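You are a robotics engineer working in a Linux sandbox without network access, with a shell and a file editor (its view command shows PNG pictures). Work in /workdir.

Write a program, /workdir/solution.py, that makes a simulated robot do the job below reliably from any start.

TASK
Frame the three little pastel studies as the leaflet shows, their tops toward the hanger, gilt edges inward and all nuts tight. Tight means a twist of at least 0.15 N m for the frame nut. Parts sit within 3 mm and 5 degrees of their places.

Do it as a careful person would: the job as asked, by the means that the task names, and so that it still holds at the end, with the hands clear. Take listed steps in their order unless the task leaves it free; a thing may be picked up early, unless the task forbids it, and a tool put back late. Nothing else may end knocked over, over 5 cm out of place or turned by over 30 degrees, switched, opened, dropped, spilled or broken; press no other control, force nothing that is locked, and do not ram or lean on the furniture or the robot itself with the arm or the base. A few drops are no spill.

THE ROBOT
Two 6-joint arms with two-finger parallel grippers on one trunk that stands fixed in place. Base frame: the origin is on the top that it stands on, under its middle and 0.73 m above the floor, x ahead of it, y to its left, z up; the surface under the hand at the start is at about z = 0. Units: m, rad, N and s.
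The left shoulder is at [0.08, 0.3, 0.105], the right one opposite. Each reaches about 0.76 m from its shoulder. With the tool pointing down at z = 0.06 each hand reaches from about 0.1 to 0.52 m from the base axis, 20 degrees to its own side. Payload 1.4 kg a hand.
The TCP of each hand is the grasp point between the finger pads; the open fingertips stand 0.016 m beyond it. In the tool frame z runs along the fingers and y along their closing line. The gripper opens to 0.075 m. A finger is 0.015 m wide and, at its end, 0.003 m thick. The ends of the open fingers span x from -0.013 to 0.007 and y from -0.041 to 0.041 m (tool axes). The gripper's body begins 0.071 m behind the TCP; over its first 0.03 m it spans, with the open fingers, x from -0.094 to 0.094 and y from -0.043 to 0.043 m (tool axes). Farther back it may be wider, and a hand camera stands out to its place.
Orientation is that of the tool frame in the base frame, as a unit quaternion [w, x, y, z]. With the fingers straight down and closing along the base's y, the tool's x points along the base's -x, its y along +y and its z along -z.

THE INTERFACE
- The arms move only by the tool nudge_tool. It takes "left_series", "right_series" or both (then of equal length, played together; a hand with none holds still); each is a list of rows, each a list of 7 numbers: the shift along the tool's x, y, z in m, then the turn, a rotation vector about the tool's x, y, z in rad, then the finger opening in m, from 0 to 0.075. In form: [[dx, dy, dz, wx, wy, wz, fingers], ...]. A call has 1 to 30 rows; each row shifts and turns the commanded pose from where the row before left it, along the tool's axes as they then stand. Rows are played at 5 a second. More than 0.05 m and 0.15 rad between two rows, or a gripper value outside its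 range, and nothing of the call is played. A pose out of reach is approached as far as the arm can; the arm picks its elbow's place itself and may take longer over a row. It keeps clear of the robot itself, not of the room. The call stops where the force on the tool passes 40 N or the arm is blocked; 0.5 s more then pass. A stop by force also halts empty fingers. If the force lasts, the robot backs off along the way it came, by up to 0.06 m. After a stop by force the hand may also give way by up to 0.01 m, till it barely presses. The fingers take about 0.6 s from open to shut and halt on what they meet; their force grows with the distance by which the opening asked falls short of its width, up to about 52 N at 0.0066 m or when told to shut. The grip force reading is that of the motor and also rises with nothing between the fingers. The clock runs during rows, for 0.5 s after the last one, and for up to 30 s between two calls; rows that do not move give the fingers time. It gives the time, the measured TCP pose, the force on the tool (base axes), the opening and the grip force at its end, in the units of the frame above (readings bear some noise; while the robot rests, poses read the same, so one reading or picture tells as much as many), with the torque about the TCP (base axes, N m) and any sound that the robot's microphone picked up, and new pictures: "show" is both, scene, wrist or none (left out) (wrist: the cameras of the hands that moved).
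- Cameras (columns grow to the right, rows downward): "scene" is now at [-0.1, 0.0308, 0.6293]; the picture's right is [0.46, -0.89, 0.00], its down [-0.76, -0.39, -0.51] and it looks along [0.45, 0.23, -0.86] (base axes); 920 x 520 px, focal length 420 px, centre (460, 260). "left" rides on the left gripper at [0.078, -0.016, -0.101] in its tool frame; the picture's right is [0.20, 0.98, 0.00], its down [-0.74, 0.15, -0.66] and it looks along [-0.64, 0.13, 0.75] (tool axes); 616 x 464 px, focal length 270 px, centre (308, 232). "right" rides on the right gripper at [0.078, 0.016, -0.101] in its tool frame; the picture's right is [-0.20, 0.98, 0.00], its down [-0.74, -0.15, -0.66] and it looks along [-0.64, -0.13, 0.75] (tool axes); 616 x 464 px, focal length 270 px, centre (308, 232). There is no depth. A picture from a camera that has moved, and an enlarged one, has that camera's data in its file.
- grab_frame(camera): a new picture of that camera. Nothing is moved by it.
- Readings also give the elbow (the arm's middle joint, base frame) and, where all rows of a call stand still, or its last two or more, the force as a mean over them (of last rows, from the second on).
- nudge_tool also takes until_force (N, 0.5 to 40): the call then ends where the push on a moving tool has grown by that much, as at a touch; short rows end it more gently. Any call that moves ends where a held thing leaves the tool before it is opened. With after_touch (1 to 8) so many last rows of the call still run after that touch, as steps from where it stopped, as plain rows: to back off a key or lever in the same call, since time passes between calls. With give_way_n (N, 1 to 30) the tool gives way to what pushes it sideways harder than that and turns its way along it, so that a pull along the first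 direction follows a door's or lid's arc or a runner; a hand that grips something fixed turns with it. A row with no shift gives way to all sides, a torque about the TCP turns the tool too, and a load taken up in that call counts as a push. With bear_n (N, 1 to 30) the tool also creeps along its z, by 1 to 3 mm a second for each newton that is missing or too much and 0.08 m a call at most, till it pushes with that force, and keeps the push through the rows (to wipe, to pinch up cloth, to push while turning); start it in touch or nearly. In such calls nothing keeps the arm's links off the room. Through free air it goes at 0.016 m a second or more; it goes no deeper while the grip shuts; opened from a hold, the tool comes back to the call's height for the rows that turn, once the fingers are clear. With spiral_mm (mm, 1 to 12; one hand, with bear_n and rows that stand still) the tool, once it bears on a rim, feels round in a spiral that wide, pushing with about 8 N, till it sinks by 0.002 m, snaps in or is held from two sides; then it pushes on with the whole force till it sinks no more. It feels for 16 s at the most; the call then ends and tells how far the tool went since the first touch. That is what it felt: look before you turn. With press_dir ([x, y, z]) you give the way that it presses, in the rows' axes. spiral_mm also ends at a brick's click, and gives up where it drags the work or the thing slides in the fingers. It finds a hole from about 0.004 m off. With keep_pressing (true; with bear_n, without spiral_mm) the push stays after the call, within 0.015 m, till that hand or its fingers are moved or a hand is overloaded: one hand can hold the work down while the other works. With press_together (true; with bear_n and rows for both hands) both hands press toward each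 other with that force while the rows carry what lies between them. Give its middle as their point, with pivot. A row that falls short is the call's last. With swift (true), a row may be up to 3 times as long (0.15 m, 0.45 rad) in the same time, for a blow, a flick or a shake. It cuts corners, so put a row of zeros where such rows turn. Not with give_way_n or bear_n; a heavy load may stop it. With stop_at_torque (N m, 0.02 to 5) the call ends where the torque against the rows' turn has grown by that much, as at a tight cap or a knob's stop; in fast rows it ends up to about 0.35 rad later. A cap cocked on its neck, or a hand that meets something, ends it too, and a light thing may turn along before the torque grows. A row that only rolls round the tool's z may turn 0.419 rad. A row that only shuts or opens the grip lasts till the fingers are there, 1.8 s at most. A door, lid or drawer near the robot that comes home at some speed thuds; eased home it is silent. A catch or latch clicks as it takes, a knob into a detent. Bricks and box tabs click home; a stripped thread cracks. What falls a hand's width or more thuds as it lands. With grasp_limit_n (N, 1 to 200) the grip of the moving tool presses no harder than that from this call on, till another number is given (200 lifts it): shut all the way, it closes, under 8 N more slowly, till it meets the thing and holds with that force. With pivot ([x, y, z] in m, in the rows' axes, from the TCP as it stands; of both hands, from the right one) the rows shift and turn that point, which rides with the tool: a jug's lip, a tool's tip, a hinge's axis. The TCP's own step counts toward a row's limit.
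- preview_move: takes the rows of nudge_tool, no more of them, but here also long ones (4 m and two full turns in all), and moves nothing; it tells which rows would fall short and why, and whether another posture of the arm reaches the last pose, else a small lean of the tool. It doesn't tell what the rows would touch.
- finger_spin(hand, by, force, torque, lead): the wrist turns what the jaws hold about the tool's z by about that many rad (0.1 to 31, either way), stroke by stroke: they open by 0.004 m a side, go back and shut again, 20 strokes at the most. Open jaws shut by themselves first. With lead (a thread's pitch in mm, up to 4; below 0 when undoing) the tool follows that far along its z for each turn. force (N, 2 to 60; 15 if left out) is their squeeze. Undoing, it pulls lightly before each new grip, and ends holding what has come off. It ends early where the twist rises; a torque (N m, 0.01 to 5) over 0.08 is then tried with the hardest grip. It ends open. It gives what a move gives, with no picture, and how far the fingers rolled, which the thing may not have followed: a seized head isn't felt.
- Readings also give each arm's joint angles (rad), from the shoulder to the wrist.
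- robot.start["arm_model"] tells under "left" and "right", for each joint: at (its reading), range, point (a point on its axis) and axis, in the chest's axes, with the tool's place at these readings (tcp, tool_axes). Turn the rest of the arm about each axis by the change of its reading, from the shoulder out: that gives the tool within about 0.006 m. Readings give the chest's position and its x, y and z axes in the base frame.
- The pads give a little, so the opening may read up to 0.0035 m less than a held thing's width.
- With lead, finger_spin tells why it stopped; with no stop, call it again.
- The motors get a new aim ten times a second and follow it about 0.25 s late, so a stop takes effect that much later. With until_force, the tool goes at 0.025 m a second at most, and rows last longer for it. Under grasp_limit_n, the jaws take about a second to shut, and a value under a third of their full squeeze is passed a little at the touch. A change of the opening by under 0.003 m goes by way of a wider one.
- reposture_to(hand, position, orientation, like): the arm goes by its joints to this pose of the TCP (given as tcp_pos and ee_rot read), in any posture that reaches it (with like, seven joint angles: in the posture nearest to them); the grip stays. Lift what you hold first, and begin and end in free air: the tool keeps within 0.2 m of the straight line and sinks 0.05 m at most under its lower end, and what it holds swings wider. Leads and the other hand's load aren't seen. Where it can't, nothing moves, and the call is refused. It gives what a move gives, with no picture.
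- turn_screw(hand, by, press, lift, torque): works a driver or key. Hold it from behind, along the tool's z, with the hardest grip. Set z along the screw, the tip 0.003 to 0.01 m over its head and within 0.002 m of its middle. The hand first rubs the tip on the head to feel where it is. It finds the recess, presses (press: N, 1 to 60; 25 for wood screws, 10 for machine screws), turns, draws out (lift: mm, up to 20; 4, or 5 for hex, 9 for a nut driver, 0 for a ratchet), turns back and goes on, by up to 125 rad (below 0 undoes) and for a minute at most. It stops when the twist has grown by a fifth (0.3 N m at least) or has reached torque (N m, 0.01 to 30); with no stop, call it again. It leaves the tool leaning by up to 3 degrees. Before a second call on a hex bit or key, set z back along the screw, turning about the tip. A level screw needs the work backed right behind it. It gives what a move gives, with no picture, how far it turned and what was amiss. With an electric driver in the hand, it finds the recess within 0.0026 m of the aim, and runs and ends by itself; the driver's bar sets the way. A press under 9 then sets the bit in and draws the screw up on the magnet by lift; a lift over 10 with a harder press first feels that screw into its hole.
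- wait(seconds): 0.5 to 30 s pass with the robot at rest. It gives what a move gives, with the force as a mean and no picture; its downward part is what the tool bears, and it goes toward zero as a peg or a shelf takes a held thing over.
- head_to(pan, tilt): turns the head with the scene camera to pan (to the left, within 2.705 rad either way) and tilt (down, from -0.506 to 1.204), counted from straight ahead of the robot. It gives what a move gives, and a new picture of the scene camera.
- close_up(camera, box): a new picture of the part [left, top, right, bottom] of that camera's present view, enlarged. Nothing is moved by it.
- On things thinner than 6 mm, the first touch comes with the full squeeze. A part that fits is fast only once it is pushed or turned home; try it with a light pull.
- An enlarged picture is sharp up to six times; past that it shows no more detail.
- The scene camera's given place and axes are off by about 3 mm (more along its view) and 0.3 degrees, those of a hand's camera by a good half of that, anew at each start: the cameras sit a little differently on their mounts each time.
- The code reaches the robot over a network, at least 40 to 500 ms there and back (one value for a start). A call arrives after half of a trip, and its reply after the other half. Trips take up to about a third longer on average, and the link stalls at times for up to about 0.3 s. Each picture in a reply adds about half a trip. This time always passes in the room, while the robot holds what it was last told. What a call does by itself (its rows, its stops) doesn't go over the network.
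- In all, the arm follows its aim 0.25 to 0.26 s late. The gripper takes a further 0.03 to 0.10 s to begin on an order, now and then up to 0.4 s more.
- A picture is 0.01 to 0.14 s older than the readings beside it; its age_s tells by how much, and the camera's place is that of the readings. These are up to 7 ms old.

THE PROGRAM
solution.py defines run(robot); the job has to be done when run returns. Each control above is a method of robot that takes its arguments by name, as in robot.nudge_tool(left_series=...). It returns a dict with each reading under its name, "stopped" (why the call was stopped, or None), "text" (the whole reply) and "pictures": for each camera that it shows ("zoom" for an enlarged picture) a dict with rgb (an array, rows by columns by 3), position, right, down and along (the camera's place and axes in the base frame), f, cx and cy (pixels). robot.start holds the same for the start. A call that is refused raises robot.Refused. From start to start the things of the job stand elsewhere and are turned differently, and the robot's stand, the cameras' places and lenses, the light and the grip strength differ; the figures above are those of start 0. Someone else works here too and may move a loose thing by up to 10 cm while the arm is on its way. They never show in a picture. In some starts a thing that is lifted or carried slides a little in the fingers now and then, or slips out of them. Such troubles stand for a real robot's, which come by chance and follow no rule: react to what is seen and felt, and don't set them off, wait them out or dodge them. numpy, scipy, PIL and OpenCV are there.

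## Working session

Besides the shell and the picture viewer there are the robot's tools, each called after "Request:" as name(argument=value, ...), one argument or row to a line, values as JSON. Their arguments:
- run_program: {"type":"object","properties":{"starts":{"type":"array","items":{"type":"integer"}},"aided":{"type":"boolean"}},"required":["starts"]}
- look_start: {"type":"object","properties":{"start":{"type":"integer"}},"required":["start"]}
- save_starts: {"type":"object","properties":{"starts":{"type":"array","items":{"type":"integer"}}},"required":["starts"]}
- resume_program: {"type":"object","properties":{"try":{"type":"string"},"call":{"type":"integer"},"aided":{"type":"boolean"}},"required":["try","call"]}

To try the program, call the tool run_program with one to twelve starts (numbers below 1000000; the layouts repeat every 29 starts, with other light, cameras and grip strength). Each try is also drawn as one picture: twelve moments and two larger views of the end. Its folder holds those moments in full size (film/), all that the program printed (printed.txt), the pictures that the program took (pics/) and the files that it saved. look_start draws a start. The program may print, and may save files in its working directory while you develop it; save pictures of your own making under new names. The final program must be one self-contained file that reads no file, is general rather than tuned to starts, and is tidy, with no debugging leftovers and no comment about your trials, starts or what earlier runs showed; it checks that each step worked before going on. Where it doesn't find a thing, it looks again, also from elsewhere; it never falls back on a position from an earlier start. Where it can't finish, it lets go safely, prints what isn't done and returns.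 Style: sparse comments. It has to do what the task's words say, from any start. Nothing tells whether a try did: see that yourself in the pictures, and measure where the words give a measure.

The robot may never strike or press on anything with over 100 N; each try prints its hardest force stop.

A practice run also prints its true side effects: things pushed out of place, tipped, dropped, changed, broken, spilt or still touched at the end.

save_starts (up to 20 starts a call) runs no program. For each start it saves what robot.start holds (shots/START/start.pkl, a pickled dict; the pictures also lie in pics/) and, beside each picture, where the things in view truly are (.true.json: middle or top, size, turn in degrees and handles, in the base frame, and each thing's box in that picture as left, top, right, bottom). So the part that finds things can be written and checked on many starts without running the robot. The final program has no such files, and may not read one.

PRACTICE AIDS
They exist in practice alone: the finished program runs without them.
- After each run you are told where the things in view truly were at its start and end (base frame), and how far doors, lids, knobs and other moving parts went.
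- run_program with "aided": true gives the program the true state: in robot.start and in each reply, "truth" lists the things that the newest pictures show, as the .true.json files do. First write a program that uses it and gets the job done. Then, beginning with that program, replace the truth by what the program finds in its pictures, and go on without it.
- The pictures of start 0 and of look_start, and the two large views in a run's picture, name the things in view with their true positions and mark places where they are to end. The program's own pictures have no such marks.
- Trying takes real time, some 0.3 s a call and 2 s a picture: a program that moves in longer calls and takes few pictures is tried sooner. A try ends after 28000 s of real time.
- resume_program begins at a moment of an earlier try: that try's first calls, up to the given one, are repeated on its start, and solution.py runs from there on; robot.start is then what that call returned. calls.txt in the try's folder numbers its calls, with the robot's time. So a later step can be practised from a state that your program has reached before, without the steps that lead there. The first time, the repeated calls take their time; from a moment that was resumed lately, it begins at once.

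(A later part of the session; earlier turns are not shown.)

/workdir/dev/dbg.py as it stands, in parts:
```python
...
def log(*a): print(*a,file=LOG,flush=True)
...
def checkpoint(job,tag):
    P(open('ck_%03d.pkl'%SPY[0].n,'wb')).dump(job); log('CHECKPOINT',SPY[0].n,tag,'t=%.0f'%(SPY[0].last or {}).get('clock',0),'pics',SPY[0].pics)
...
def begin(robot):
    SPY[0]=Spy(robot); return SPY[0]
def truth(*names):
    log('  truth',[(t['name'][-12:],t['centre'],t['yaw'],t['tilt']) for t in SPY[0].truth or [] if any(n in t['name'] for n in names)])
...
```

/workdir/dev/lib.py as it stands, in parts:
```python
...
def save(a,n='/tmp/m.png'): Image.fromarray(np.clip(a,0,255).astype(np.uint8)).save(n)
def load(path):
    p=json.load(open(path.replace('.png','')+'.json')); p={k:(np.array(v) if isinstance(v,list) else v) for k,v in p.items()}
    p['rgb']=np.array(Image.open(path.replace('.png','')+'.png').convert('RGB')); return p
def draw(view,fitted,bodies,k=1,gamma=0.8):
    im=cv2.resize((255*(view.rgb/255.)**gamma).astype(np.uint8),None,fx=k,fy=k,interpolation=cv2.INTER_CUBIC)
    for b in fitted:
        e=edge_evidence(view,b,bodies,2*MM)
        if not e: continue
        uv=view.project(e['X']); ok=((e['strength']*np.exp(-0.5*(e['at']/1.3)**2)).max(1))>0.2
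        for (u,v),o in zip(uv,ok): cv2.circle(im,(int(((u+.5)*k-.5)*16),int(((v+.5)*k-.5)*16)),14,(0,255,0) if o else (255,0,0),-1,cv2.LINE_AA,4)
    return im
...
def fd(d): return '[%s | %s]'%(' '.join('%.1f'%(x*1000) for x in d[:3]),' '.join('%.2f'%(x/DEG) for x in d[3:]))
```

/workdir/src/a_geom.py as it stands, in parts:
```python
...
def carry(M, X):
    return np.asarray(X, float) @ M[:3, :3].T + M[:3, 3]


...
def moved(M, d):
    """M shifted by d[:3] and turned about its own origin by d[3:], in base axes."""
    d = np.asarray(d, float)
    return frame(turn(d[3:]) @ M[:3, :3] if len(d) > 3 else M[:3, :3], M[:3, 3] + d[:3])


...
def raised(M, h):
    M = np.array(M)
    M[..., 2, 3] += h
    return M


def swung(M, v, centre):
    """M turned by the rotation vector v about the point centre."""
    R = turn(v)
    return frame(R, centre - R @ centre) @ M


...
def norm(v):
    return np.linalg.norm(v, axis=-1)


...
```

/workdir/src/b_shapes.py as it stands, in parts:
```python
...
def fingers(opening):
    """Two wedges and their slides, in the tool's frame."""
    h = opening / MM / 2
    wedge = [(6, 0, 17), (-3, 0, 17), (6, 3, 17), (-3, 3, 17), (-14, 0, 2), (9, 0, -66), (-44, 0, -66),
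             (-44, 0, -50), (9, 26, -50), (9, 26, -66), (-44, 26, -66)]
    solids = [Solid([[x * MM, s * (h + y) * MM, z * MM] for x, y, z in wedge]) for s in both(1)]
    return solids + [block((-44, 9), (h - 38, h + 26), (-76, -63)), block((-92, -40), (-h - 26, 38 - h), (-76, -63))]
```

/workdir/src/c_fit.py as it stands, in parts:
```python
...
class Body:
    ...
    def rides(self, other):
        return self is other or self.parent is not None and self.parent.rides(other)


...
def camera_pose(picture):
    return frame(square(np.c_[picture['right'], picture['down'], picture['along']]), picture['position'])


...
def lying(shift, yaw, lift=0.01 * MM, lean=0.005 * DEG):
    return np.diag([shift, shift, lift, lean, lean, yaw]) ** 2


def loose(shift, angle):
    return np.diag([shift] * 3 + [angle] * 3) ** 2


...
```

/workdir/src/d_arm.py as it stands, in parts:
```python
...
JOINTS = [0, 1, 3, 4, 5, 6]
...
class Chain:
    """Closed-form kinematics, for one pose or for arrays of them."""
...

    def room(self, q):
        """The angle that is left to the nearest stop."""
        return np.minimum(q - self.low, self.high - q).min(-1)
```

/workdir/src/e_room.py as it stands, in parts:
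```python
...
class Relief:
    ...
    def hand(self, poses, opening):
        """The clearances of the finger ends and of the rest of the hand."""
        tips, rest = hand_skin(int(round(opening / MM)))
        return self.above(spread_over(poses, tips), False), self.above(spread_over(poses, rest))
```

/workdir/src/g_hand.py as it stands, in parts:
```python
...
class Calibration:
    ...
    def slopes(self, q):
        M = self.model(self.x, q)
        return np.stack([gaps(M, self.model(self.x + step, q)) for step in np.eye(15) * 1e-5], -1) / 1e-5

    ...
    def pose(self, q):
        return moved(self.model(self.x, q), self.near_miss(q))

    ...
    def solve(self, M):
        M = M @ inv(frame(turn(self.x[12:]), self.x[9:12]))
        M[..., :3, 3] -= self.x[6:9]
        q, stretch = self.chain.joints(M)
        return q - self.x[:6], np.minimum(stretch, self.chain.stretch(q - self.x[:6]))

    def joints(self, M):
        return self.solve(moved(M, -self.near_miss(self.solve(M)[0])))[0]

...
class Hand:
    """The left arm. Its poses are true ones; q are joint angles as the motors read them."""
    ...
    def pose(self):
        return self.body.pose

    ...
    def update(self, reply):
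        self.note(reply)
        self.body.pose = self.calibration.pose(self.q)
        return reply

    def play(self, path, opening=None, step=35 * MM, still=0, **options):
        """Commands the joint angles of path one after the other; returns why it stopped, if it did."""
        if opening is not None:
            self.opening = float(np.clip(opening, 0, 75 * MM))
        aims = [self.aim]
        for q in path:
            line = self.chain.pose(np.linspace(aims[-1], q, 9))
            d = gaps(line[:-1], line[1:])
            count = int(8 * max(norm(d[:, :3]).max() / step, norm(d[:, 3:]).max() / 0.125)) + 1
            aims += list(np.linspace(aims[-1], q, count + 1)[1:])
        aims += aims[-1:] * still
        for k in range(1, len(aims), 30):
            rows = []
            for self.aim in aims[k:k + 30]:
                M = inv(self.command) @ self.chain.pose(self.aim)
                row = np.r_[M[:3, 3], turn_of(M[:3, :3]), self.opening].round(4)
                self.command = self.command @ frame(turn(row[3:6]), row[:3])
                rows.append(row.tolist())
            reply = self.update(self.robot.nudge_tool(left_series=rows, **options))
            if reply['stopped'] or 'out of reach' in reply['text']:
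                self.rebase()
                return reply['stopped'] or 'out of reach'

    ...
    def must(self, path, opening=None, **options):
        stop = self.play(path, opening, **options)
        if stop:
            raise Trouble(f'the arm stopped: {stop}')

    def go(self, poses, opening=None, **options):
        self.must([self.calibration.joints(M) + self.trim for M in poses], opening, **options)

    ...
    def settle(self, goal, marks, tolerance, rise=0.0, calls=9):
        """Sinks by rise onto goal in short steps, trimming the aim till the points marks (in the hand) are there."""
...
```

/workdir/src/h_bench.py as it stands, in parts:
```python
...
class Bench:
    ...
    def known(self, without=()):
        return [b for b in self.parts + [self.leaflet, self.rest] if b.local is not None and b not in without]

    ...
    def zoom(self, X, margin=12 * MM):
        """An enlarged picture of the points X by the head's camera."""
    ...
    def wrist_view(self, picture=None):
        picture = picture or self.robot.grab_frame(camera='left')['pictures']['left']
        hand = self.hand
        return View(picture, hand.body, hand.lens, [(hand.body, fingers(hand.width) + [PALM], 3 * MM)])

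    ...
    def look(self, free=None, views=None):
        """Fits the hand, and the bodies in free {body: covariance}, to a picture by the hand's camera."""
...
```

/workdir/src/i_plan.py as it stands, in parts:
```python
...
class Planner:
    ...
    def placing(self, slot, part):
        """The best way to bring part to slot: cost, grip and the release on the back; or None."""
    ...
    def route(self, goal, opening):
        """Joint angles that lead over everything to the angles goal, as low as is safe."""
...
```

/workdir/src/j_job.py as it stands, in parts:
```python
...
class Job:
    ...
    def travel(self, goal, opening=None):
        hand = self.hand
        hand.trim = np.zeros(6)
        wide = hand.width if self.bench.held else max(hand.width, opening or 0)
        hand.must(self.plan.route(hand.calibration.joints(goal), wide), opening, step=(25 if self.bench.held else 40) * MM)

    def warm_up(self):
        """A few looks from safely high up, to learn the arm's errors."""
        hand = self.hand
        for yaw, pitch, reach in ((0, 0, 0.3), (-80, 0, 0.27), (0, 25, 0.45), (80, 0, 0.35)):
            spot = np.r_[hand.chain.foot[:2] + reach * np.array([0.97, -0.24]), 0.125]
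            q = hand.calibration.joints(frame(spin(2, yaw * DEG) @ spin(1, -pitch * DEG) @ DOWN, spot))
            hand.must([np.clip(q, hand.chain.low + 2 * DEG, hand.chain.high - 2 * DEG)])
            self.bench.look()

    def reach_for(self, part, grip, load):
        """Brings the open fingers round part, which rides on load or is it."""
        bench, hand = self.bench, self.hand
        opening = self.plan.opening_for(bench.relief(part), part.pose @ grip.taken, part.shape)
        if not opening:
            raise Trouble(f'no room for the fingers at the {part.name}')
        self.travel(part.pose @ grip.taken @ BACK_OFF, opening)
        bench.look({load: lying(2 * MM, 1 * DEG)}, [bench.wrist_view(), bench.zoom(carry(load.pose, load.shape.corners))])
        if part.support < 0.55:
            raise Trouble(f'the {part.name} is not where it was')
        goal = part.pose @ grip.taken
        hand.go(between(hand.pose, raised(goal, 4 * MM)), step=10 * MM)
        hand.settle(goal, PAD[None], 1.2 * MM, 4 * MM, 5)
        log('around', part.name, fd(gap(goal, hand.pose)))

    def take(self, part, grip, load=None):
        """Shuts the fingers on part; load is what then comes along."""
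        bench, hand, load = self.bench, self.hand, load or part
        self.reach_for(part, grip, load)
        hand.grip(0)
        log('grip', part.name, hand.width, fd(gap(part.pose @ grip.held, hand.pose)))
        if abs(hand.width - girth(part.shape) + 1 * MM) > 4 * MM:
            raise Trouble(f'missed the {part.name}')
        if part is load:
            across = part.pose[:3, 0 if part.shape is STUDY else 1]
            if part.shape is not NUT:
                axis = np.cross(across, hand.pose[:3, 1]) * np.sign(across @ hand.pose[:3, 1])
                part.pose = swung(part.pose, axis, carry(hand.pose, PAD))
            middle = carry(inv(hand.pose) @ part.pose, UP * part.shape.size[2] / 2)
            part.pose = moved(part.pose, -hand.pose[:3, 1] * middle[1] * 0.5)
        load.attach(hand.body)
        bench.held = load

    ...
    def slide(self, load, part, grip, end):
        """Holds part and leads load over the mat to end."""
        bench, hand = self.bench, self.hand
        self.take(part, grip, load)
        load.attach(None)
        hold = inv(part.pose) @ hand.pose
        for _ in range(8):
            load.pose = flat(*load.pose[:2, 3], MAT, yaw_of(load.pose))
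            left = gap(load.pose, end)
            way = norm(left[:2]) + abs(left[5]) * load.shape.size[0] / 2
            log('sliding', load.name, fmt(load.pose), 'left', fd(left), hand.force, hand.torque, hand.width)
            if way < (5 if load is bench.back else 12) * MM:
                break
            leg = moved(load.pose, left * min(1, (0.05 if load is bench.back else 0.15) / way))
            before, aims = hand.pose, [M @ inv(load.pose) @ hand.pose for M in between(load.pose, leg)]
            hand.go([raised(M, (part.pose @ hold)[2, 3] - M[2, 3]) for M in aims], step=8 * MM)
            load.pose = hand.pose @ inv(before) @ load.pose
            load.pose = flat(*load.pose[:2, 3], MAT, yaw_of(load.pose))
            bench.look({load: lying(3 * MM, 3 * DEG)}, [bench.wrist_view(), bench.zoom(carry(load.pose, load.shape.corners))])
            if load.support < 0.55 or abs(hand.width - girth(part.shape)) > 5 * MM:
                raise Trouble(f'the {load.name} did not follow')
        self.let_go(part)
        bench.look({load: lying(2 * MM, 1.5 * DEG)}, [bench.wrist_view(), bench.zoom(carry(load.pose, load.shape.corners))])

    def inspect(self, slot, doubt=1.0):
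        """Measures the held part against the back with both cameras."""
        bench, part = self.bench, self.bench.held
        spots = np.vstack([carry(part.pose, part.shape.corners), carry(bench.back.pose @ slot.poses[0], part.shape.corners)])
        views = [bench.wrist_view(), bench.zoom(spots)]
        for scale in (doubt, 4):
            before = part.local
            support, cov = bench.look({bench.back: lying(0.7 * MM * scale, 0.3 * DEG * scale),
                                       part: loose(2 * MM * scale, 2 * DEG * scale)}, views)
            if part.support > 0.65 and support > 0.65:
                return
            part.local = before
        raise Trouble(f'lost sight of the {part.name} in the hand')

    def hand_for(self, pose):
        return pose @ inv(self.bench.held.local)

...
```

```bash
cd /workdir/dev; python3 - <<'EOF'
from lib import *
st=pickle.load(open('/workdir/shots/6/start.pkl','rb')); ch=Chain(st)
print(ch.low/DEG,ch.high/DEG,ch.bend/DEG,ch.upper,ch.fore,ch.wrist,ch.hand)
class R: start=st
h=Hand(R)
for run in ('013_start6','013_start0','013_start14'):
    ms=[json.loads(l) for l in open(f'/workdir/runs/{run}/moves.txt')]
    calls=[l.split() for l in open(f'/workdir/runs/{run}/calls.txt')]
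    grabs=[int(c[0]) for c in calls if c[-1]=='grab_frame']
    js=sorted(glob.glob(f'/workdir/runs/{run}/pics/*_left.json'))[1:]
    st=pickle.load(open('/workdir/shots/%s/start.pkl'%run.split('start')[1],'rb')); R.start=st; h=Hand(R)
    for g,j in zip(grabs,js):
        m=[m for m in ms if m['n']<g][-1]
        p=json.load(open(j)); M=camera_pose(p)@inv(h.lens)
        print(run,g,m['by'][:16],'pic-vs-reading',fd(gap(ch.pose(m['q']),M)),'pic-vs-aim',fd(gap(ch.pose(m['a']),M)),'F',m['f'],p['age_s'])
EOF
sed -n 128,133p ../runs/013_start6/calls.txt
```

```text
[-148.0002  -88.        2.0002  -88.        2.0002 -118.0001] [173.     118.0001 175.0002  88.     178.0002 118.0001] -13.74056890251508 0.2640791926676542 0.252206700941906 0.07400230228141938 [0.0439 0.     0.1663]
013_start6 7 warm_up/run pic-vs-reading [-0.2 -0.4 0.1 | 0.01 0.11 -0.17] pic-vs-aim [-4.5 -1.3 2.1 | 0.04 0.63 -0.01] F [8.4, -1.8, 3.4] 0.054
013_start6 9 warm_up/run pic-vs-reading [-0.7 -0.6 0.1 | 0.04 0.12 -0.00] pic-vs-aim [0.5 1.2 0.1 | 0.05 0.47 0.45] F [-2.6, 0.7, -1.8] 0.049
013_start6 11 warm_up/run pic-vs-reading [0.1 -0.4 0.5 | 0.06 -0.00 -0.15] pic-vs-aim [-1.1 0.8 0.1 | -0.16 -0.02 -0.39] F [-5.2, 1.0, -1.7] 0.04
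013_start6 13 warm_up/run pic-vs-reading [-0.4 0.6 0.2 | 0.13 -0.19 0.07] pic-vs-aim [0.6 1.2 -0.2 | 0.19 -0.08 -0.19] F [8.6, -2.2, 2.9] 0.029
013_start6 15 travel/reach_for pic-vs-reading [-0.3 -0.6 -0.4 | 0.04 0.06 0.04] pic-vs-aim [0.1 -1.3 1.9 | -0.08 0.02 0.12] F [3.5, -0.7, 1.7] 0.054
013_start6 23 travel/bring_ove pic-vs-reading [-0.6 -0.7 -0.2 | 0.04 -0.02 -0.02] pic-vs-aim [0.7 -1.2 1.0 | -0.05 -0.22 0.01] F [-0.4, 0.2, -0.4] 0.036
013_start6 29 settle/bring_ove pic-vs-reading [-0.5 -0.8 0.2 | -0.00 -0.08 0.02] pic-vs-aim [-1.7 -1.5 -1.8 | 0.05 0.52 0.21] F [-3.6, 1.4, -1.9] 0.048
013_start6 35 go/let_go pic-vs-reading [-0.4 -0.8 -0.1 | 0.04 -0.11 0.04] pic-vs-aim [-1.2 -2.2 -4.6 | -0.02 0.12 0.10] F [-1.8, 0.5, -1.2] 0.027
013_start6 38 travel/reach_for pic-vs-reading [-0.3 0.6 -0.0 | 0.11 -0.04 -0.07] pic-vs-aim [-1.7 -0.2 -2.6 | 0.11 0.57 -0.39] F [2.7, 0.5, -0.1] 0.023
013_start6 47 travel/bring_ove pic-vs-reading [-0.4 0.2 -0.4 | 0.07 -0.03 -0.00] pic-vs-aim [-5.0 2.8 -7.5 | 0.36 0.95 0.28] F [-10.1, 1.9, -4.3] 0.028
013_start6 54 settle/bring_ove pic-vs-reading [-0.2 0.3 -0.3 | 0.05 -0.13 -0.00] pic-vs-aim [-1.0 1.5 -2.9 | -0.15 0.33 0.42] F [5.0, -0.2, 0.4] 0.045
013_start6 59 settle/bring_ove pic-vs-reading [0.1 0.1 -0.4 | 0.13 -0.09 0.10] pic-vs-aim [0.2 1.4 -0.7 | 0.13 -0.18 0.17] F [2.4, -0.8, 0.9] 0.041
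013_start6 63 settle/bring_ove pic-vs-reading [-0.4 0.4 0.0 | 0.14 -0.04 0.10] pic-vs-aim [-1.2 0.8 -0.3 | 0.18 0.08 0.14] F [-4.7, 0.8, -1.4] 0.04
013_start6 78 go/let_go pic-vs-reading [-0.4 0.2 -0.3 | 0.15 -0.13 0.04] pic-vs-aim [-0.4 -0.8 4.8 | -0.28 -0.55 0.21] F [-6.2, 0.3, -2.9] 0.025
013_start6 81 travel/reach_for pic-vs-reading [-0.5 -0.9 -0.1 | -0.03 -0.03 -0.06] pic-vs-aim [-1.1 -1.6 -3.7 | -0.44 0.40 0.11] F [4.0, -0.1, 0.4] 0.054
013_start6 89 travel/bring_ove pic-vs-reading [-0.8 -0.8 -0.1 | 0.08 0.08 0.00] pic-vs-aim [-1.4 -1.2 -4.0 | 0.36 0.86 -0.04] F [7.0, -4.3, 1.8] 0.045
013_start6 94 settle/bring_ove pic-vs-reading [0.0 -0.2 -0.5 | 0.02 -0.03 0.04] pic-vs-aim [-0.2 -0.3 -3.5 | 0.05 0.75 0.14] F [3.6, -2.1, -1.0] 0.048
013_start6 100 go/let_go pic-vs-reading [-0.3 -1.0 0.2 | -0.02 -0.07 -0.01] pic-vs-aim [-0.1 1.1 -4.5 | -0.04 0.47 0.06] F [-8.7, 4.3, -3.5] 0.036
013_start6 103 travel/reach_for pic-vs-reading [0.2 -0.5 0.3 | 0.04 -0.18 0.00] pic-vs-aim [-0.3 -0.7 3.3 | -0.19 -0.19 -0.30] F [4.8, -1.0, 2.3] 0.035
013_start6 112 go/slide pic-vs-reading [0.2 -0.2 0.6 | 0.11 -0.08 -0.02] pic-vs-aim [-0.3 -0.9 -2.7 | -0.16 0.30 0.20] F [4.6, -1.7, 0.0] 0.04
013_start6 115 go/slide pic-vs-reading [-0.0 -0.1 0.1 | 0.05 -0.08 0.05] pic-vs-aim [1.5 -0.1 -0.9 | -0.15 0.39 -0.19] F [6.8, -1.7, 0.9] 0.047
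013_start6 119 go/let_go pic-vs-reading [0.3 -0.5 0.0 | 0.05 -0.07 -0.03] pic-vs-aim [-1.4 0.7 -4.1 | -0.23 0.35 0.02] F [-4.0, 0.0, -3.0] 0.036
013_start6 122 travel/reach_for pic-vs-reading [-1.6 0.0 -1.4 | 0.02 0.43 -0.04] pic-vs-aim [-0.6 1.1 -6.9 | -0.16 -0.11 -0.09] F [-10.7, 0.7, -3.5] 0.035
013_start6 131 travel/bring_ove pic-vs-reading [2.0 -1.3 2.4 | -0.04 -0.66 -0.01] pic-vs-aim [-2.5 1.2 -5.2 | -0.16 1.25 -0.10] F [12.0, -3.3, 3.4] 0.046
013_start0 7 warm_up/run pic-vs-reading [0.6 0.6 -0.1 | 0.07 0.02 0.05] pic-vs-aim [0.7 1.2 -0.4 | 0.02 0.26 -0.07] F [1.8, 0.8, -1.3] 0.071
013_start0 9 warm_up/run pic-vs-reading [0.2 0.2 0.4 | -0.08 -0.01 -0.09] pic-vs-aim [-0.4 1.6 -0.4 | 0.02 0.36 0.29] F [-3.7, 1.3, -2.5] 0.092
013_start0 11 warm_up/run pic-vs-reading [1.1 0.7 0.3 | -0.10 -0.19 0.24] pic-vs-aim [-2.5 -1.4 -0.1 | -0.12 0.15 -0.54] F [-10.6, 3.4, -3.8] 0.074
013_start0 13 warm_up/run pic-vs-reading [1.1 -0.3 -0.1 | 0.03 -0.06 0.13] pic-vs-aim [2.0 0.7 -1.9 | 0.29 0.19 0.02] F [-7.5, -0.4, -3.4] 0.095
013_start0 15 travel/reach_for pic-vs-reading [-0.2 1.1 0.1 | -0.09 -0.04 0.13] pic-vs-aim [-1.7 1.2 2.6 | -0.07 0.08 0.22] F [2.9, 0.0, 1.3] 0.089
013_start0 23 travel/bring_ove pic-vs-reading [-0.6 0.7 -0.3 | -0.10 -0.03 0.08] pic-vs-aim [-1.4 2.7 -4.4 | 0.21 0.66 -0.38] F [1.6, -0.4, -0.6] 0.091
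013_start0 28 settle/bring_ove pic-vs-reading [-0.1 1.0 0.1 | -0.17 -0.06 0.03] pic-vs-aim [-1.3 3.3 -2.5 | 0.39 0.52 -0.23] F [-0.5, -1.3, 0.7] 0.09
013_start0 36 go/let_go pic-vs-reading [0.0 1.0 -0.1 | -0.06 -0.03 0.15] pic-vs-aim [-0.0 1.9 -3.7 | 0.14 0.15 0.08] F [1.0, 0.1, -1.3] 0.095
013_start0 39 travel/reach_for pic-vs-reading [1.3 0.0 0.0 | 0.04 -0.06 0.03] pic-vs-aim [1.8 0.6 -1.2 | -0.07 0.35 -0.31] F [-1.3, -1.2, -0.9] 0.086
013_start0 47 travel/bring_ove pic-vs-reading [0.2 -0.7 -0.5 | 0.09 0.23 -0.01] pic-vs-aim [0.6 1.8 1.5 | -0.04 0.21 -0.09] F [9.8, -0.8, 0.2] 0.072
013_start0 56 settle/bring_ove pic-vs-reading [1.0 0.4 0.3 | 0.06 0.10 0.14] pic-vs-aim [-0.1 0.6 -1.3 | 0.24 0.38 -0.15] F [-2.5, 0.7, -1.3] 0.082
013_start0 64 go/let_go pic-vs-reading [0.9 -0.4 0.4 | -0.00 0.15 0.19] pic-vs-aim [1.1 -0.9 -5.6 | 0.13 0.42 -0.01] F [-1.8, 0.9, -1.1] 0.094
013_start0 67 travel/reach_for pic-vs-reading [1.0 0.2 0.4 | 0.08 0.17 0.15] pic-vs-aim [0.5 -0.5 1.9 | 0.07 -0.21 0.22] F [-5.3, 0.0, -0.8] 0.094
013_start0 75 travel/bring_ove pic-vs-reading [1.0 0.3 0.3 | 0.00 0.14 0.00] pic-vs-aim [-1.2 0.8 -3.8 | 0.49 0.81 -0.36] F [2.2, -0.7, 0.4] 0.076
013_start0 86 settle/bring_ove pic-vs-reading [0.9 0.1 0.1 | 0.03 0.14 0.07] pic-vs-aim [-1.2 0.3 -3.5 | 0.13 0.82 0.16] F [4.1, 0.3, 0.2] 0.085
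013_start0 90 settle/bring_ove pic-vs-reading [1.2 0.5 0.4 | -0.06 0.09 0.01] pic-vs-aim [-0.4 0.4 -2.1 | 0.11 0.51 -0.10] F [-8.7, 1.9, -2.4] 0.099
013_start0 96 settle/bring_ove pic-vs-reading [1.0 0.5 0.4 | 0.03 0.05 0.09] pic-vs-aim [-1.0 0.8 0.6 | 0.00 0.57 -0.03] F [-2.8, 1.2, -1.1] 0.086
013_start0 104 go/let_go pic-vs-reading [1.1 0.5 -0.2 | -0.02 0.16 0.22] pic-vs-aim [-0.9 -0.5 -4.8 | 0.11 0.72 -0.12] F [1.4, 0.9, -3.1] 0.097
013_start0 107 travel/reach_for pic-vs-reading [-0.1 0.1 -0.4 | -0.08 0.11 0.12] pic-vs-aim [0.1 -2.6 4.0 | -0.31 -0.07 0.07] F [4.1, -1.3, 2.0] 0.084
013_start0 116 go/slide pic-vs-reading [0.2 -0.0 -0.2 | -0.14 0.04 0.11] pic-vs-aim [3.6 0.6 0.1 | -0.14 -0.44 -0.12] F [2.9, 1.0, -0.2] 0.099
013_start0 119 go/slide pic-vs-reading [0.1 0.4 0.0 | -0.05 0.06 0.15] pic-vs-aim [2.2 1.4 0.1 | -0.31 -0.24 0.12] F [3.3, -0.4, 1.4] 0.093
013_start0 123 go/let_go pic-vs-reading [0.3 -0.0 -0.4 | -0.01 -0.05 0.07] pic-vs-aim [-0.6 -0.0 -4.6 | -0.25 0.41 -0.17] F [1.1, -0.3, -0.6] 0.095
013_start0 126 travel/reach_for pic-vs-reading [-0.0 0.1 0.2 | 0.04 0.05 0.16] pic-vs-aim [0.8 1.0 2.8 | 0.26 -0.71 0.21] F [-4.5, -0.5, -0.4] 0.102
013_start0 134 travel/bring_ove pic-vs-reading [0.1 0.2 0.0 | -0.03 -0.08 -0.00] pic-vs-aim [-0.8 -0.8 -2.9 | -0.11 0.82 -0.30] F [4.0, -0.6, 0.5] 0.1
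013_start0 145 settle/bring_ove pic-vs-reading [0.4 -0.0 -0.1 | -0.05 -0.05 0.13] pic-vs-aim [3.0 -1.1 4.5 | -0.40 -0.93 -0.30] F [0.7, 0.5, 1.9] 0.079
013_start0 156 settle/bring_ove pic-vs-reading [0.2 0.1 -0.1 | 0.01 -0.09 0.17] pic-vs-aim [8.8 -0.7 6.2 | -0.16 -2.80 -0.23] F [1.0, 0.2, 2.4] 0.091
013_start0 165 settle/bring_ove pic-vs-reading [0.8 -0.2 0.1 | -0.13 -0.22 0.22] pic-vs-aim [11.6 0.0 6.9 | -0.18 -3.62 0.10] F [-11.8, 1.0, -2.6] 0.091
013_start0 182 go/thread pic-vs-reading [-0.1 0.2 -0.3 | 0.03 0.00 0.11] pic-vs-aim [13.4 0.0 10.6 | -0.20 -4.04 0.57] F [1.9, -0.8, 4.0] 0.085
013_start0 187 go/let_go pic-vs-reading [-0.2 -0.2 -0.1 | 0.02 -0.17 0.11] pic-vs-aim [0.8 2.6 -2.0 | 0.43 -0.48 -0.01] F [1.3, 0.8, -1.2] 0.076
013_start0 190 travel/reach_for pic-vs-reading [-0.1 -0.2 -0.4 | 0.16 0.07 0.15] pic-vs-aim [-0.4 -0.3 -2.5 | 0.52 0.39 -0.18] F [12.0, -3.2, 3.9] 0.089
013_start14 7 warm_up/run pic-vs-reading [0.3 0.3 -0.4 | -0.02 0.00 -0.10] pic-vs-aim [-0.5 -1.4 -0.2 | -0.37 0.19 -0.13] F [4.8, 0.4, 1.5] 0.035
013_start14 9 warm_up/run pic-vs-reading [1.0 -0.2 -0.1 | 0.20 0.02 -0.07] pic-vs-aim [0.6 0.9 -0.2 | 0.15 0.30 0.37] F [-5.8, 0.5, -3.3] 0.032
013_start14 11 warm_up/run pic-vs-reading [0.3 0.4 -0.0 | 0.06 -0.04 -0.13] pic-vs-aim [-2.1 0.0 0.3 | -0.09 0.10 -0.33] F [-7.6, 1.7, -3.6] 0.048
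013_start14 13 warm_up/run pic-vs-reading [-0.1 -0.5 -0.2 | -0.08 -0.06 -0.08] pic-vs-aim [0.9 -0.5 -0.9 | 0.19 -0.11 -0.37] F [6.2, -1.3, 2.8] 0.052
013_start14 15 travel/reach_for pic-vs-reading [1.0 0.5 -0.6 | 0.09 0.03 0.03] pic-vs-aim [1.6 0.1 2.3 | 0.14 -0.57 0.47] F [7.4, -0.3, 3.1] 0.028
013_start14 23 travel/bring_ove pic-vs-reading [1.1 0.2 -0.2 | 0.19 0.02 -0.08] pic-vs-aim [2.3 1.6 -2.1 | 0.46 0.38 -0.22] F [2.7, -1.6, 0.3] 0.042
013_start14 34 settle/bring_ove pic-vs-reading [1.1 0.2 -0.1 | 0.10 -0.06 -0.06] pic-vs-aim [0.6 1.3 -1.4 | 0.44 0.06 -0.04] F [-5.3, 3.2, -2.1] 0.027
013_start14 42 go/let_go pic-vs-reading [0.4 -0.9 -0.2 | 0.11 0.04 -0.14] pic-vs-aim [0.4 -1.4 -4.7 | 0.36 0.18 -0.14] F [-1.2, 1.4, -2.4] 0.023
013_start14 45 travel/reach_for pic-vs-reading [0.9 0.2 -0.2 | 0.08 -0.09 -0.06] pic-vs-aim [0.6 0.1 0.4 | -0.48 -0.30 -0.05] F [-3.3, 2.4, -1.2] 0.023
013_start14 53 travel/bring_ove pic-vs-reading [1.4 0.1 -0.2 | 0.07 -0.17 -0.05] pic-vs-aim [-0.3 -0.6 -2.2 | 0.47 0.24 0.11] F [6.2, -4.2, 1.2] 0.05
013_start14 59 settle/bring_ove pic-vs-reading [1.1 -0.1 0.2 | 0.10 -0.08 -0.02] pic-vs-aim [0.5 -0.3 2.2 | 0.28 -0.10 0.02] F [6.7, -3.5, 1.3] 0.047
013_start14 67 go/let_go pic-vs-reading [1.0 -0.0 0.1 | 0.10 -0.02 -0.05] pic-vs-aim [0.5 -0.3 -3.8 | 0.30 0.32 -0.00] F [1.5, -0.4, -1.0] 0.034
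013_start14 70 travel/reach_for pic-vs-reading [-0.6 -0.5 -0.0 | -0.12 -0.03 -0.03] pic-vs-aim [-0.2 -1.9 -1.8 | -0.13 0.21 -0.21] F [-5.2, -0.1, -2.3] 0.041
013_start14 78 travel/bring_ove pic-vs-reading [-0.6 -0.2 -0.5 | -0.01 0.02 -0.00] pic-vs-aim [-1.9 -0.4 -4.8 | 0.05 0.17 0.10] F [6.6, -1.7, 1.0] 0.028
013_start14 89 settle/bring_ove pic-vs-reading [-0.4 -0.2 -0.3 | -0.11 -0.04 -0.05] pic-vs-aim [-1.8 1.8 -5.0 | 0.33 0.34 0.14] F [15.0, -3.3, 1.7] 0.047
013_start14 97 settle/bring_ove pic-vs-reading [-0.5 -0.3 -0.3 | -0.05 -0.02 -0.08] pic-vs-aim [-2.4 0.3 -4.8 | 0.18 0.55 -0.09] F [-0.6, 0.5, -1.3] 0.048
013_start14 101 settle/bring_ove pic-vs-reading [-0.4 -0.6 -0.1 | -0.07 -0.05 -0.11] pic-vs-aim [-0.7 -1.1 -0.7 | 0.03 0.20 -0.11] F [-3.5, 0.2, -1.2] 0.036
013_start14 110 go/let_go pic-vs-reading [-0.6 -0.4 -0.8 | -0.04 0.11 -0.05] pic-vs-aim [-1.0 -0.8 -4.9 | 0.17 0.68 -0.02] F [0.9, -0.6, -2.9] 0.036
013_start14 113 travel/reach_for pic-vs-reading [-0.5 -0.5 -0.1 | -0.10 0.06 -0.06] pic-vs-aim [-2.0 -0.1 3.3 | 0.31 -0.74 0.32] F [-1.8, -0.5, -0.7] 0.051
013_start14 122 travel/bring_ove pic-vs-reading [-0.4 -0.6 -0.4 | -0.12 -0.02 -0.01] pic-vs-aim [-2.5 0.5 -4.4 | 0.36 0.56 -0.19] F [9.7, -2.4, 2.5] 0.03
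013_start14 127 settle/bring_ove pic-vs-reading [-0.6 -0.3 -0.2 | 0.01 0.04 -0.07] pic-vs-aim [-2.1 0.2 -3.0 | 0.06 0.40 -0.13] F [-1.6, 0.0, 0.2] 0.042
013_start14 135 go/let_go pic-vs-reading [-0.4 0.3 -0.7 | -0.11 -0.02 -0.01] pic-vs-aim [-1.5 -1.4 -5.8 | 0.08 0.55 -0.20] F [-0.9, 0.4, -4.4] 0.051
013_start14 138 travel/reach_for pic-vs-reading [0.2 0.8 -0.3 | 0.19 0.07 -0.11] pic-vs-aim [-0.7 -1.0 2.7 | -0.03 -0.18 0.06] F [8.8, -0.7, 2.8] 0.045
013_start14 145 go/slide pic-vs-reading [0.5 0.6 -0.5 | 0.04 0.16 -0.07] pic-vs-aim [4.3 -0.9 2.1 | 0.17 -0.66 0.38] F [3.0, -0.6, 1.4] 0.053
013_start14 148 go/slide pic-vs-reading [0.4 0.3 -0.4 | 0.04 0.07 -0.07] pic-vs-aim [3.1 0.2 2.0 | 0.16 -0.42 0.13] F [-2.7, -1.7, -0.5] 0.046
013_start14 152 go/let_go pic-vs-reading [0.2 0.6 -0.3 | 0.05 0.15 -0.07] pic-vs-aim [-0.6 -0.2 -2.9 | 0.08 0.24 0.07] F [0.3, -0.7, -1.4] 0.052
013_start14 155 travel/reach_for pic-vs-reading [0.2 0.5 -0.1 | 0.05 0.10 0.02] pic-vs-aim [-0.5 1.1 0.1 | 0.03 0.10 -0.32] F [-9.0, 0.2, -3.3] 0.037
013_start14 164 travel/bring_ove pic-vs-reading [0.2 0.6 -0.2 | 0.09 0.09 -0.09] pic-vs-aim [-2.6 1.5 -4.9 | 0.24 1.30 -0.35] F [3.8, -1.4, 0.6] 0.041
013_start14 169 settle/bring_ove pic-vs-reading [0.1 0.6 -0.1 | 0.03 0.15 -0.12] pic-vs-aim [-1.3 1.3 -1.9 | -0.06 0.74 -0.28] F [1.1, -0.1, -0.4] 0.05
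013_start14 177 go/thread pic-vs-reading [0.1 0.5 -0.4 | 0.00 0.09 -0.04] pic-vs-aim [-0.6 0.7 4.3 | 0.11 -0.02 -0.05] F [-8.6, 2.4, -1.4] 0.025
128 143.3 s nudge_tool
129 144.3 s nudge_tool
130 146.7 s nudge_tool
131 146.7 s grab_frame
132 146.8 s close_up
```

```bash
cd /workdir/dev; cat > off.py <<'EOF'
from lib import *
import lib
lib.log=print
SHAPES={s.name:s for s in (BACK,STUDY,GLAZING,NUT,LEAFLET,REST,LONG_SPACER,SHORT_SPACER,LONG_MOULDING,SHORT_MOULDING)}
def restore(path):
    class U(pickle.Unpickler):
        def persistent_load(s,i): return None if i=='robot' else SHAPES[i]
    return U(open(path,'rb')).load()
EOF
python3 - <<'EOF'
from off import *
job=restore('/workdir/runs/013_start6/ck_132.pkl'); b=job.bench; h=b.hand; cal=h.calibration
p=load(sorted(glob.glob('/workdir/runs/013_start6/pics/*_left.png'))[-1])
v=b.wrist_view(p)
h.body.pose=cal.pose(h.q); J=cal.slopes(h.q)[:,:6]; D=loose(2*MM,0.5*DEG)+J@np.diag(np.array([.5,2,2,4,2,1])*DEG)**2@J.T
ps=[p for p in b.parts if p is not b.held]
fit([v],ps,b.known(),{h.body:D},35*MM,9000)
print(fd(gap(cal.pose(h.q),h.pose)),((cal.solve(h.pose)[0]-h.q)/DEG).round(2),sum(p.support*p.seen for p in ps)/sum(p.seen for p in ps), h.q/DEG)
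save(draw(v,b.parts,b.known(),1.3))
EOF
cd ..; ls runs/014_start6/film; tail -14 runs/014_start6/calls.txt
```

```text
[15.7 0.9 15.6 | -0.37 -4.42 -1.00] [ 0.11  0.02 -3.76 -0.17  0.28  0.1 ] 0.9003775747996046 [11.1135 33.7492 64.408  59.6334 92.1665  7.2217]
00_0s.png
01_24s.png
02_39s.png
03_51s.png
04_64s.png
05_75s.png
06_91s.png
07_104s.png
08_119s.png
09_138s.png
10_154s.png
11_163s.png
143 153.9 s grab_frame
144 154.8 s nudge_tool
145 155.9 s wait
146 155.9 s grab_frame
147 157.1 s nudge_tool
148 158.1 s wait
149 158.2 s grab_frame
150 159.1 s nudge_tool
151 160.2 s wait
152 160.2 s grab_frame
153 161.3 s nudge_tool
154 162.5 s wait
155 162.6 s grab_frame
156 163.3 s nudge_tool
```

View /workdir/runs/014_start6/film.png

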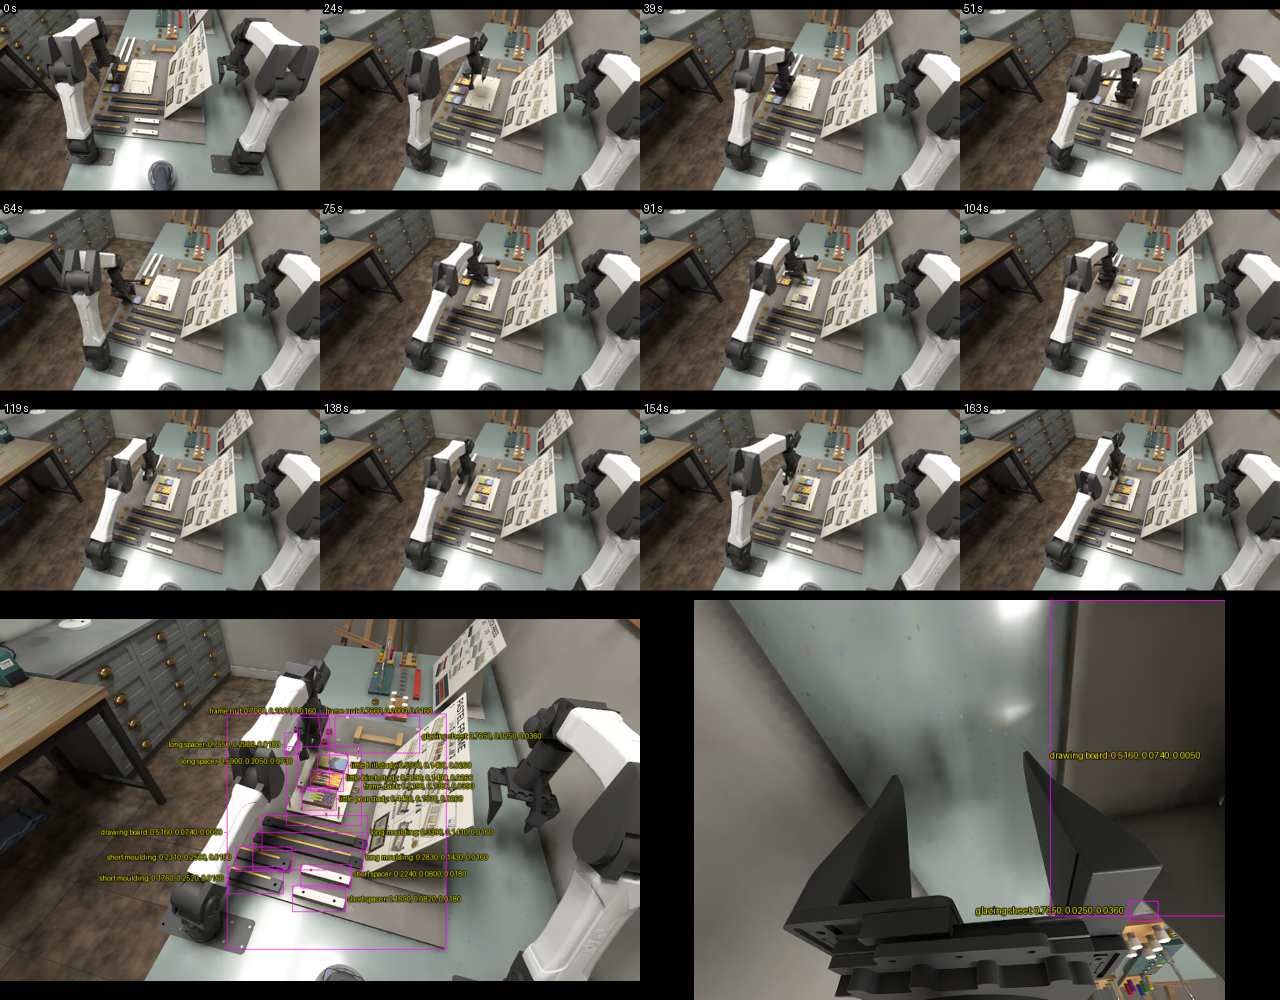

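```bash
cd /workdir; cat >> dev/dbg.py <<'EOF'
def measure(job,tag):
    b=job.bench; h=b.hand; cal=h.calibration
    pic=b.robot.grab_frame(camera='left')['pictures']['left']; v=b.wrist_view(pic)
    q0=h.chain.joints(camera_pose(pic)@inv(h.lens))[0]
    h.body.pose=cal.pose(q0); J=cal.slopes(q0)[:,:6]; D=loose(2*MM,0.5*DEG)+J@np.diag(np.array([.5,2,2,3,1,1])*DEG)**2@J.T
    ps=[p for p in b.parts if not p.rides(h.body)]
    fit([v],ps,b.known(),{h.body:D},35*MM,6000)
    q=cal.solve(h.pose)[0]
    sup=sum(p.support*p.seen for p in ps)/sum(p.seen for p in ps)
    log('M',tag,'q',(q0/DEG).round(1),'true-read',((q-q0)/DEG).round(2),fd(gap(cal.pose(q0),h.pose)),'sup %.2f'%sup,'F',h.force,h.torque); h.body.pose=cal.pose(h.q)
EOF
cat > solution.py <<'EOF'
import sys; sys.path.insert(0,'/workdir/dev')
from dbg import *
def run(robot):
    robot=begin(robot); job=restore('/workdir/runs/013_start6/ck_132.pkl',robot); b=job.bench; h=b.hand; cal=h.calibration
    log(robot.start['left_joint angles'],h.q)
    for k in range(4):
        measure(job,'t%d'%k); truth('long spacer'); h.update(robot.wait(seconds=0.5))
    P=h.pose
    for z in (0.02,0.005,0.03,0.0):
        h.go([raised(P,z)],step=25*MM); measure(job,'z%.3f'%z)
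EOF
```

```text
(no output)
```

Request:
resume_program(
  try="013_start6",
  call=130,
  aided=true,
)

```text
start 6: the program ran to its end; ended at 156 s after 16 calls; force stops 0; side effects: pf long spacer1 is still touched; picture: runs/015_start6/film.png
truly, at the start (base frame, m): frame back middle [0.519, 0.138, 0.039], turned 178.0 degrees; little hill study middle [0.412, 0.295, 0.017], turned 178.0 degrees; little birch study middle [0.568, 0.289, 0.017], turned 178.0 degrees; little pear study middle [0.49, 0.292, 0.017], turned 178.0 degrees; long spacer middle [0.755, 0.298, 0.018], turned 178.0 degrees; short spacer middle [0.224, 0.08, 0.018], turned -92.0 degrees; long moulding middle [0.339, 0.141, 0.016], turned -92.0 degrees; short moulding middle [0.231, 0.25, 0.016], turned -92.0 degrees; long spacer middle [0.753, 0.25, 0.018], turned 178.0 degrees; short spacer middle [0.169, 0.082, 0.018], turned -92.0 degrees; long moulding middle [0.283, 0.143, 0.016], turned -92.0 degrees; short moulding middle [0.176, 0.252, 0.016], turned -92.0 degrees; glazing sheet middle [0.765, 0.025, 0.036], turned -92.0 degrees; frame nut middle [0.766, 0.2, 0.016], turned 178.0 degrees; frame nut middle [0.706, 0.202, 0.016], turned 178.0 degrees; frame nut middle [0.345, 0.316, 0.016], turned 178.0 degrees
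truly, at the end (base frame, m): frame back middle [0.519, 0.138, 0.039], turned 178.0 degrees; little hill study middle [0.593, 0.146, 0.026], turned 178.0 degrees; little birch study middle [0.519, 0.149, 0.026], turned 178.0 degrees; little pear study middle [0.446, 0.153, 0.026], turned 178.0 degrees; long spacer middle [0.755, 0.298, 0.018], turned 178.0 degrees; short spacer middle [0.224, 0.08, 0.018], turned -92.0 degrees; long moulding middle [0.339, 0.141, 0.016], turned -92.0 degrees; short moulding middle [0.231, 0.25, 0.016], turned -92.0 degrees; long spacer middle [0.523, 0.218, 0.078], turned 178.0 degrees; short spacer middle [0.169, 0.082, 0.018], turned -92.0 degrees; long moulding middle [0.283, 0.143, 0.016], turned -92.0 degrees; short moulding middle [0.176, 0.252, 0.016], turned -92.0 degrees; glazing sheet middle [0.765, 0.025, 0.036], turned -92.0 degrees; frame nut middle [0.766, 0.2, 0.016], turned 178.0 degrees; frame nut middle [0.706, 0.202, 0.016], turned 178.0 degrees; frame nut middle [0.345, 0.316, 0.016], turned 178.0 degrees
```

```bash
cd /workdir; grep -v '^ fit\|^      ' runs/015_start6/log.txt | cut -c1-250
```

```text
[0.195, 0.59, 0.0, 1.124, 1.04, 1.609, 0.127] [0.194  0.589  1.1241 1.0408 1.6086 0.126 ]
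M t0 q [11.3 33.7 64.3 59.3 92.3  7.3] true-read [-0.05  0.12 -3.61  0.15  0.16 -0.03] [14.1 2.1 14.2 | -0.37 -3.85 -1.01] sup 0.90 F [12.  -3.3  3.4] [0.12 0.1  0.12]
  truth [('long spacer', [0.755, 0.298, 0.018], 178.0, 0), ('long spacer', [0.534, 0.216, 0.099], 178.0, 2)]
M t1 q [11.4 33.7 63.8 59.2 92.4  7.4] true-read [-0.19  0.44 -0.58  0.27 -0.07 -0.18] [3.2 4.7 -2.6 | 0.05 -0.39 -1.07] sup 0.89 F [ 8.  -1.9  2.9] [ 0.01  0.1  -0.01]
  truth [('long spacer', [0.755, 0.298, 0.018], 178.0, 0), ('long spacer', [0.524, 0.218, 0.085], 178.0, 1)]
M t2 q [11.4 33.6 63.8 59.2 92.4  7.4] true-read [-0.2   0.44 -0.57  0.27 -0.09 -0.16] [3.2 4.7 -2.6 | 0.03 -0.39 -1.05] sup 0.88 F [ 8.  -1.5  4.2] [0.03 0.07 0.01]
  truth [('long spacer', [0.755, 0.298, 0.018], 178.0, 0), ('long spacer', [0.524, 0.218, 0.084], 178.0, 1)]
M t3 q [11.4 33.7 63.9 59.2 92.4  7.4] true-read [-0.21  0.42 -0.55  0.25 -0.11 -0.18] [3.2 4.8 -2.6 | 0.02 -0.40 -1.06] sup 0.89 F [ 7.5 -0.5  2.8] [ 0.02  0.12 -0.03]
  truth [('long spacer', [0.755, 0.298, 0.018], 178.0, 0), ('long spacer', [0.523, 0.218, 0.084], 178.0, 1)]
M z0.020 q [11.4 34.1 58.7 63.6 92.1  7.4] true-read [-0.14  0.44 -0.66  0.29  0.01 -0.19] [3.3 4.4 -2.2 | 0.12 -0.46 -1.08] sup 0.90 F [-4.9  1.1 -3.8] [ 0.   -0.07 -0.01]
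M z0.005 q [11.2 34.3 62.7 60.3 92.1  7.3] true-read [ 0.02  0.5  -0.63  0.34 -0.04 -0.12] [2.9 3.2 -2.9 | 0.08 -0.32 -1.21] sup 0.88 F [13.4 -3.2  3.7] [0.01 0.11 0.06]
M z0.030 q [11.1 34.8 54.7 66.5 92.1  7.3] true-read [ 0.05  0.56 -1.02  0.55 -0.01 -0.18] [2.9 2.8 -1.5 | 0.11 -0.40 -1.20] sup 0.92 F [-8.3  1.7 -3.8] [ 0.03 -0.1   0.03]
M z0.000 q [11.3 35.1 62.7 60.2 92.2  7.4] true-read [-0.13  0.45 -0.5   0.22 -0.15 -0.19] [3.0 4.1 -3.1 | -0.02 -0.34 -1.16] sup 0.88 F [ 4.8 -1.5  1.9] [0.04 0.08 0.04]
```

```bash
cd /workdir; python3 - <<'EOF'
s=open('/workdir/src/g_hand.py').read()
s=s.replace("""        for q in path:
            line = self.chain.pose(np.linspace(aims[-1], q, 9))
""","""        for q, step in zip(path, np.broadcast_to(step, len(path))):
            q = self.chain.within(q)
            line = self.chain.pose(np.linspace(aims[-1], q, 9))
""")
s=s.replace("norm(d[:, 3:]).max() / 0.125))","norm(d[:, 3:]).max() / min(0.125, 5 * step)))")
open('/workdir/src/g_hand.py','w').write(s)
s=open('/workdir/src/d_arm.py').read()
s=s.replace('''    def room(self, q):''','''    def within(self, q):
        """The nearest angles that keep off the stops and leave the elbow bent."""
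        q = np.clip(q, self.low + 1 * DEG, self.high - 1 * DEG)
        q[2] = max(q[2], 10 * DEG - self.bend)
        return q

    def room(self, q):''')
open('/workdir/src/d_arm.py','w').write(s)
s=open('/workdir/src/j_job.py').read()
s=s.replace("""        hand.must(self.plan.route(hand.calibration.joints(goal), wide), opening, step=(25 if self.bench.held else 40) * MM)
""","""        path = self.plan.route(hand.calibration.joints(goal), wide)
        steps = [15 * MM] + [(22 if self.bench.held else 35) * MM] * (len(path) - 2) + [10 * MM]
        hand.must(path, opening, step=steps, still=3)
""")
s=s.replace("""            hand.must([np.clip(q, hand.chain.low + 2 * DEG, hand.chain.high - 2 * DEG)])
""","""            hand.must([q], still=3)
""")
s=s.replace("""        if part is load:
            across = part.pose[:3, 0 if part.shape is STUDY else 1]
            if part.shape is not NUT:
                axis = np.cross(across, hand.pose[:3, 1]) * np.sign(across @ hand.pose[:3, 1])
                part.pose = swung(part.pose, axis, carry(hand.pose, PAD))
            middle = carry(inv(hand.pose) @ part.pose, UP * part.shape.size[2] / 2)
            part.pose = moved(part.pose, -hand.pose[:3, 1] * middle[1] * 0.5)
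""","""        if part is load:
            bench.study(part, lying(1.5 * MM, 1 * DEG, 0.2 * MM, 0.1 * DEG))
""")
s=s.replace("bench.look({load: lying(2 * MM, 1 * DEG)}, [bench.wrist_view(), bench.zoom(carry(load.pose, load.shape.corners))])","bench.study(load, lying(2 * MM, 1 * DEG))")
s=s.replace("bench.look({load: lying(3 * MM, 3 * DEG)}, [bench.wrist_view(), bench.zoom(carry(load.pose, load.shape.corners))])","bench.study(load, lying(3 * MM, 3 * DEG))")
s=s.replace("bench.look({load: lying(2 * MM, 1.5 * DEG)}, [bench.wrist_view(), bench.zoom(carry(load.pose, load.shape.corners))])","bench.study(load, lying(2 * MM, 1.5 * DEG))")
s=s.replace("part: loose(2 * MM * scale, 2 * DEG * scale)}","part: loose(0.4 * MM * scale, 0.3 * DEG * scale)}").replace("for scale in (doubt, 4):","for scale in (doubt, 12):")
open('/workdir/src/j_job.py','w').write(s)
s=open('/workdir/src/h_bench.py').read()
s=s.replace("fingers(hand.width) + [PALM], 3 * MM)","fingers(hand.width) + [PALM], 2 * MM)")
s+='''
    def study(self, body, doubt):
        """Fits body to pictures by both cameras."""
        return self.look({body: doubt}, [self.wrist_view(), self.zoom(carry(body.pose, body.shape.corners))])
'''
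open('/workdir/src/h_bench.py','w').write(s)
EOF
cat >> dev/dbg.py <<'EOF'
def resume(robot,*paths):
    q=np.array(robot.start['left_joint angles'])[JOINTS]
    for p in paths:
        job=restore('/workdir/runs/%s/ck_%03d.pkl'%p,robot)
        if norm(job.hand.q-q)<0.004: log('resumed',p); return job
    raise Exception('no checkpoint')
def mm(v): return (np.asarray(v)*1000).round(1).tolist()
lib.mm=mm
EOF
cat > solution.py <<'EOF'
import sys; sys.path.insert(0,'/workdir/dev')
from dbg import *
def run(robot):
    robot=begin(robot); job=resume(robot,('013_start6',120),('013_start14',153),('013_start0',124)); b=job.bench; h=b.hand; cal=h.calibration
    slot=job.slots[4]; part=min((p for p in b.parts if p.shape is LONG_SPACER),key=lambda p:p.pose[0,3])
    c,grip,place=job.plan.placing(slot,part)
    job.take(part,grip); h.go([raised(h.pose,12*MM)],step=8*MM)
    at=lambda hh,d=np.zeros(6): job.hand_for(moved(raised(b.back.pose@place,slot.entry+hh*MM),d))
    def off(): return mm(carry(part.pose,part.shape.holes)-carry(raised(b.back.pose@place,slot.entry),part.shape.holes))
    job.travel(at(14)); job.inspect(slot); log('hover',off()); truth('long spacer'); checkpoint(job,'hover')
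    for trial,(kind,dx,dy) in enumerate([('plain',0,0),('wig',0,0),('plain',0,0),('wig',1.5,0),('wig',-1.5,0),('wig',0,1.5),('wig',0,-1.5),('plain',0,0),('wig',0,0)]):
        d=np.array([dx,dy,0,0,0,0])*MM
        marks=carry(part.local,part.shape.holes)
        h.settle(at(5,d),marks,0.5*MM,4*MM,6); job.inspect(slot); log(trial,kind,dx,dy,'aligned',off())
        h.settle(at(4,d),marks,0.5*MM,0,4); log('   settled',off(),(h.trim/DEG).round(2))
        if kind=='plain': h.go([at(-5,d)],step=2*MM)
        else:
            path=[at(4-9*min(k/8,1),d+np.r_[np.cos(k*1.05),np.sin(k*1.05),0,0,0,0]*min(k*0.25,2.5,(26-k)*0.8)*MM+np.r_[0,0,0,0,0,np.sin(k*0.7)*min(k*0.05,0.6,(26-k)*0.2)*DEG]) for k in range(1,27)]
            h.go(path,step=20*MM)
        log('   read   ',off(),h.force); job.inspect(slot,2); log('   seen   ',off(),part.support); truth('long spacer')
        h.go([at(12)],step=4*MM,still=2); h.trim*=0
EOF
```

```text
(no output)
```

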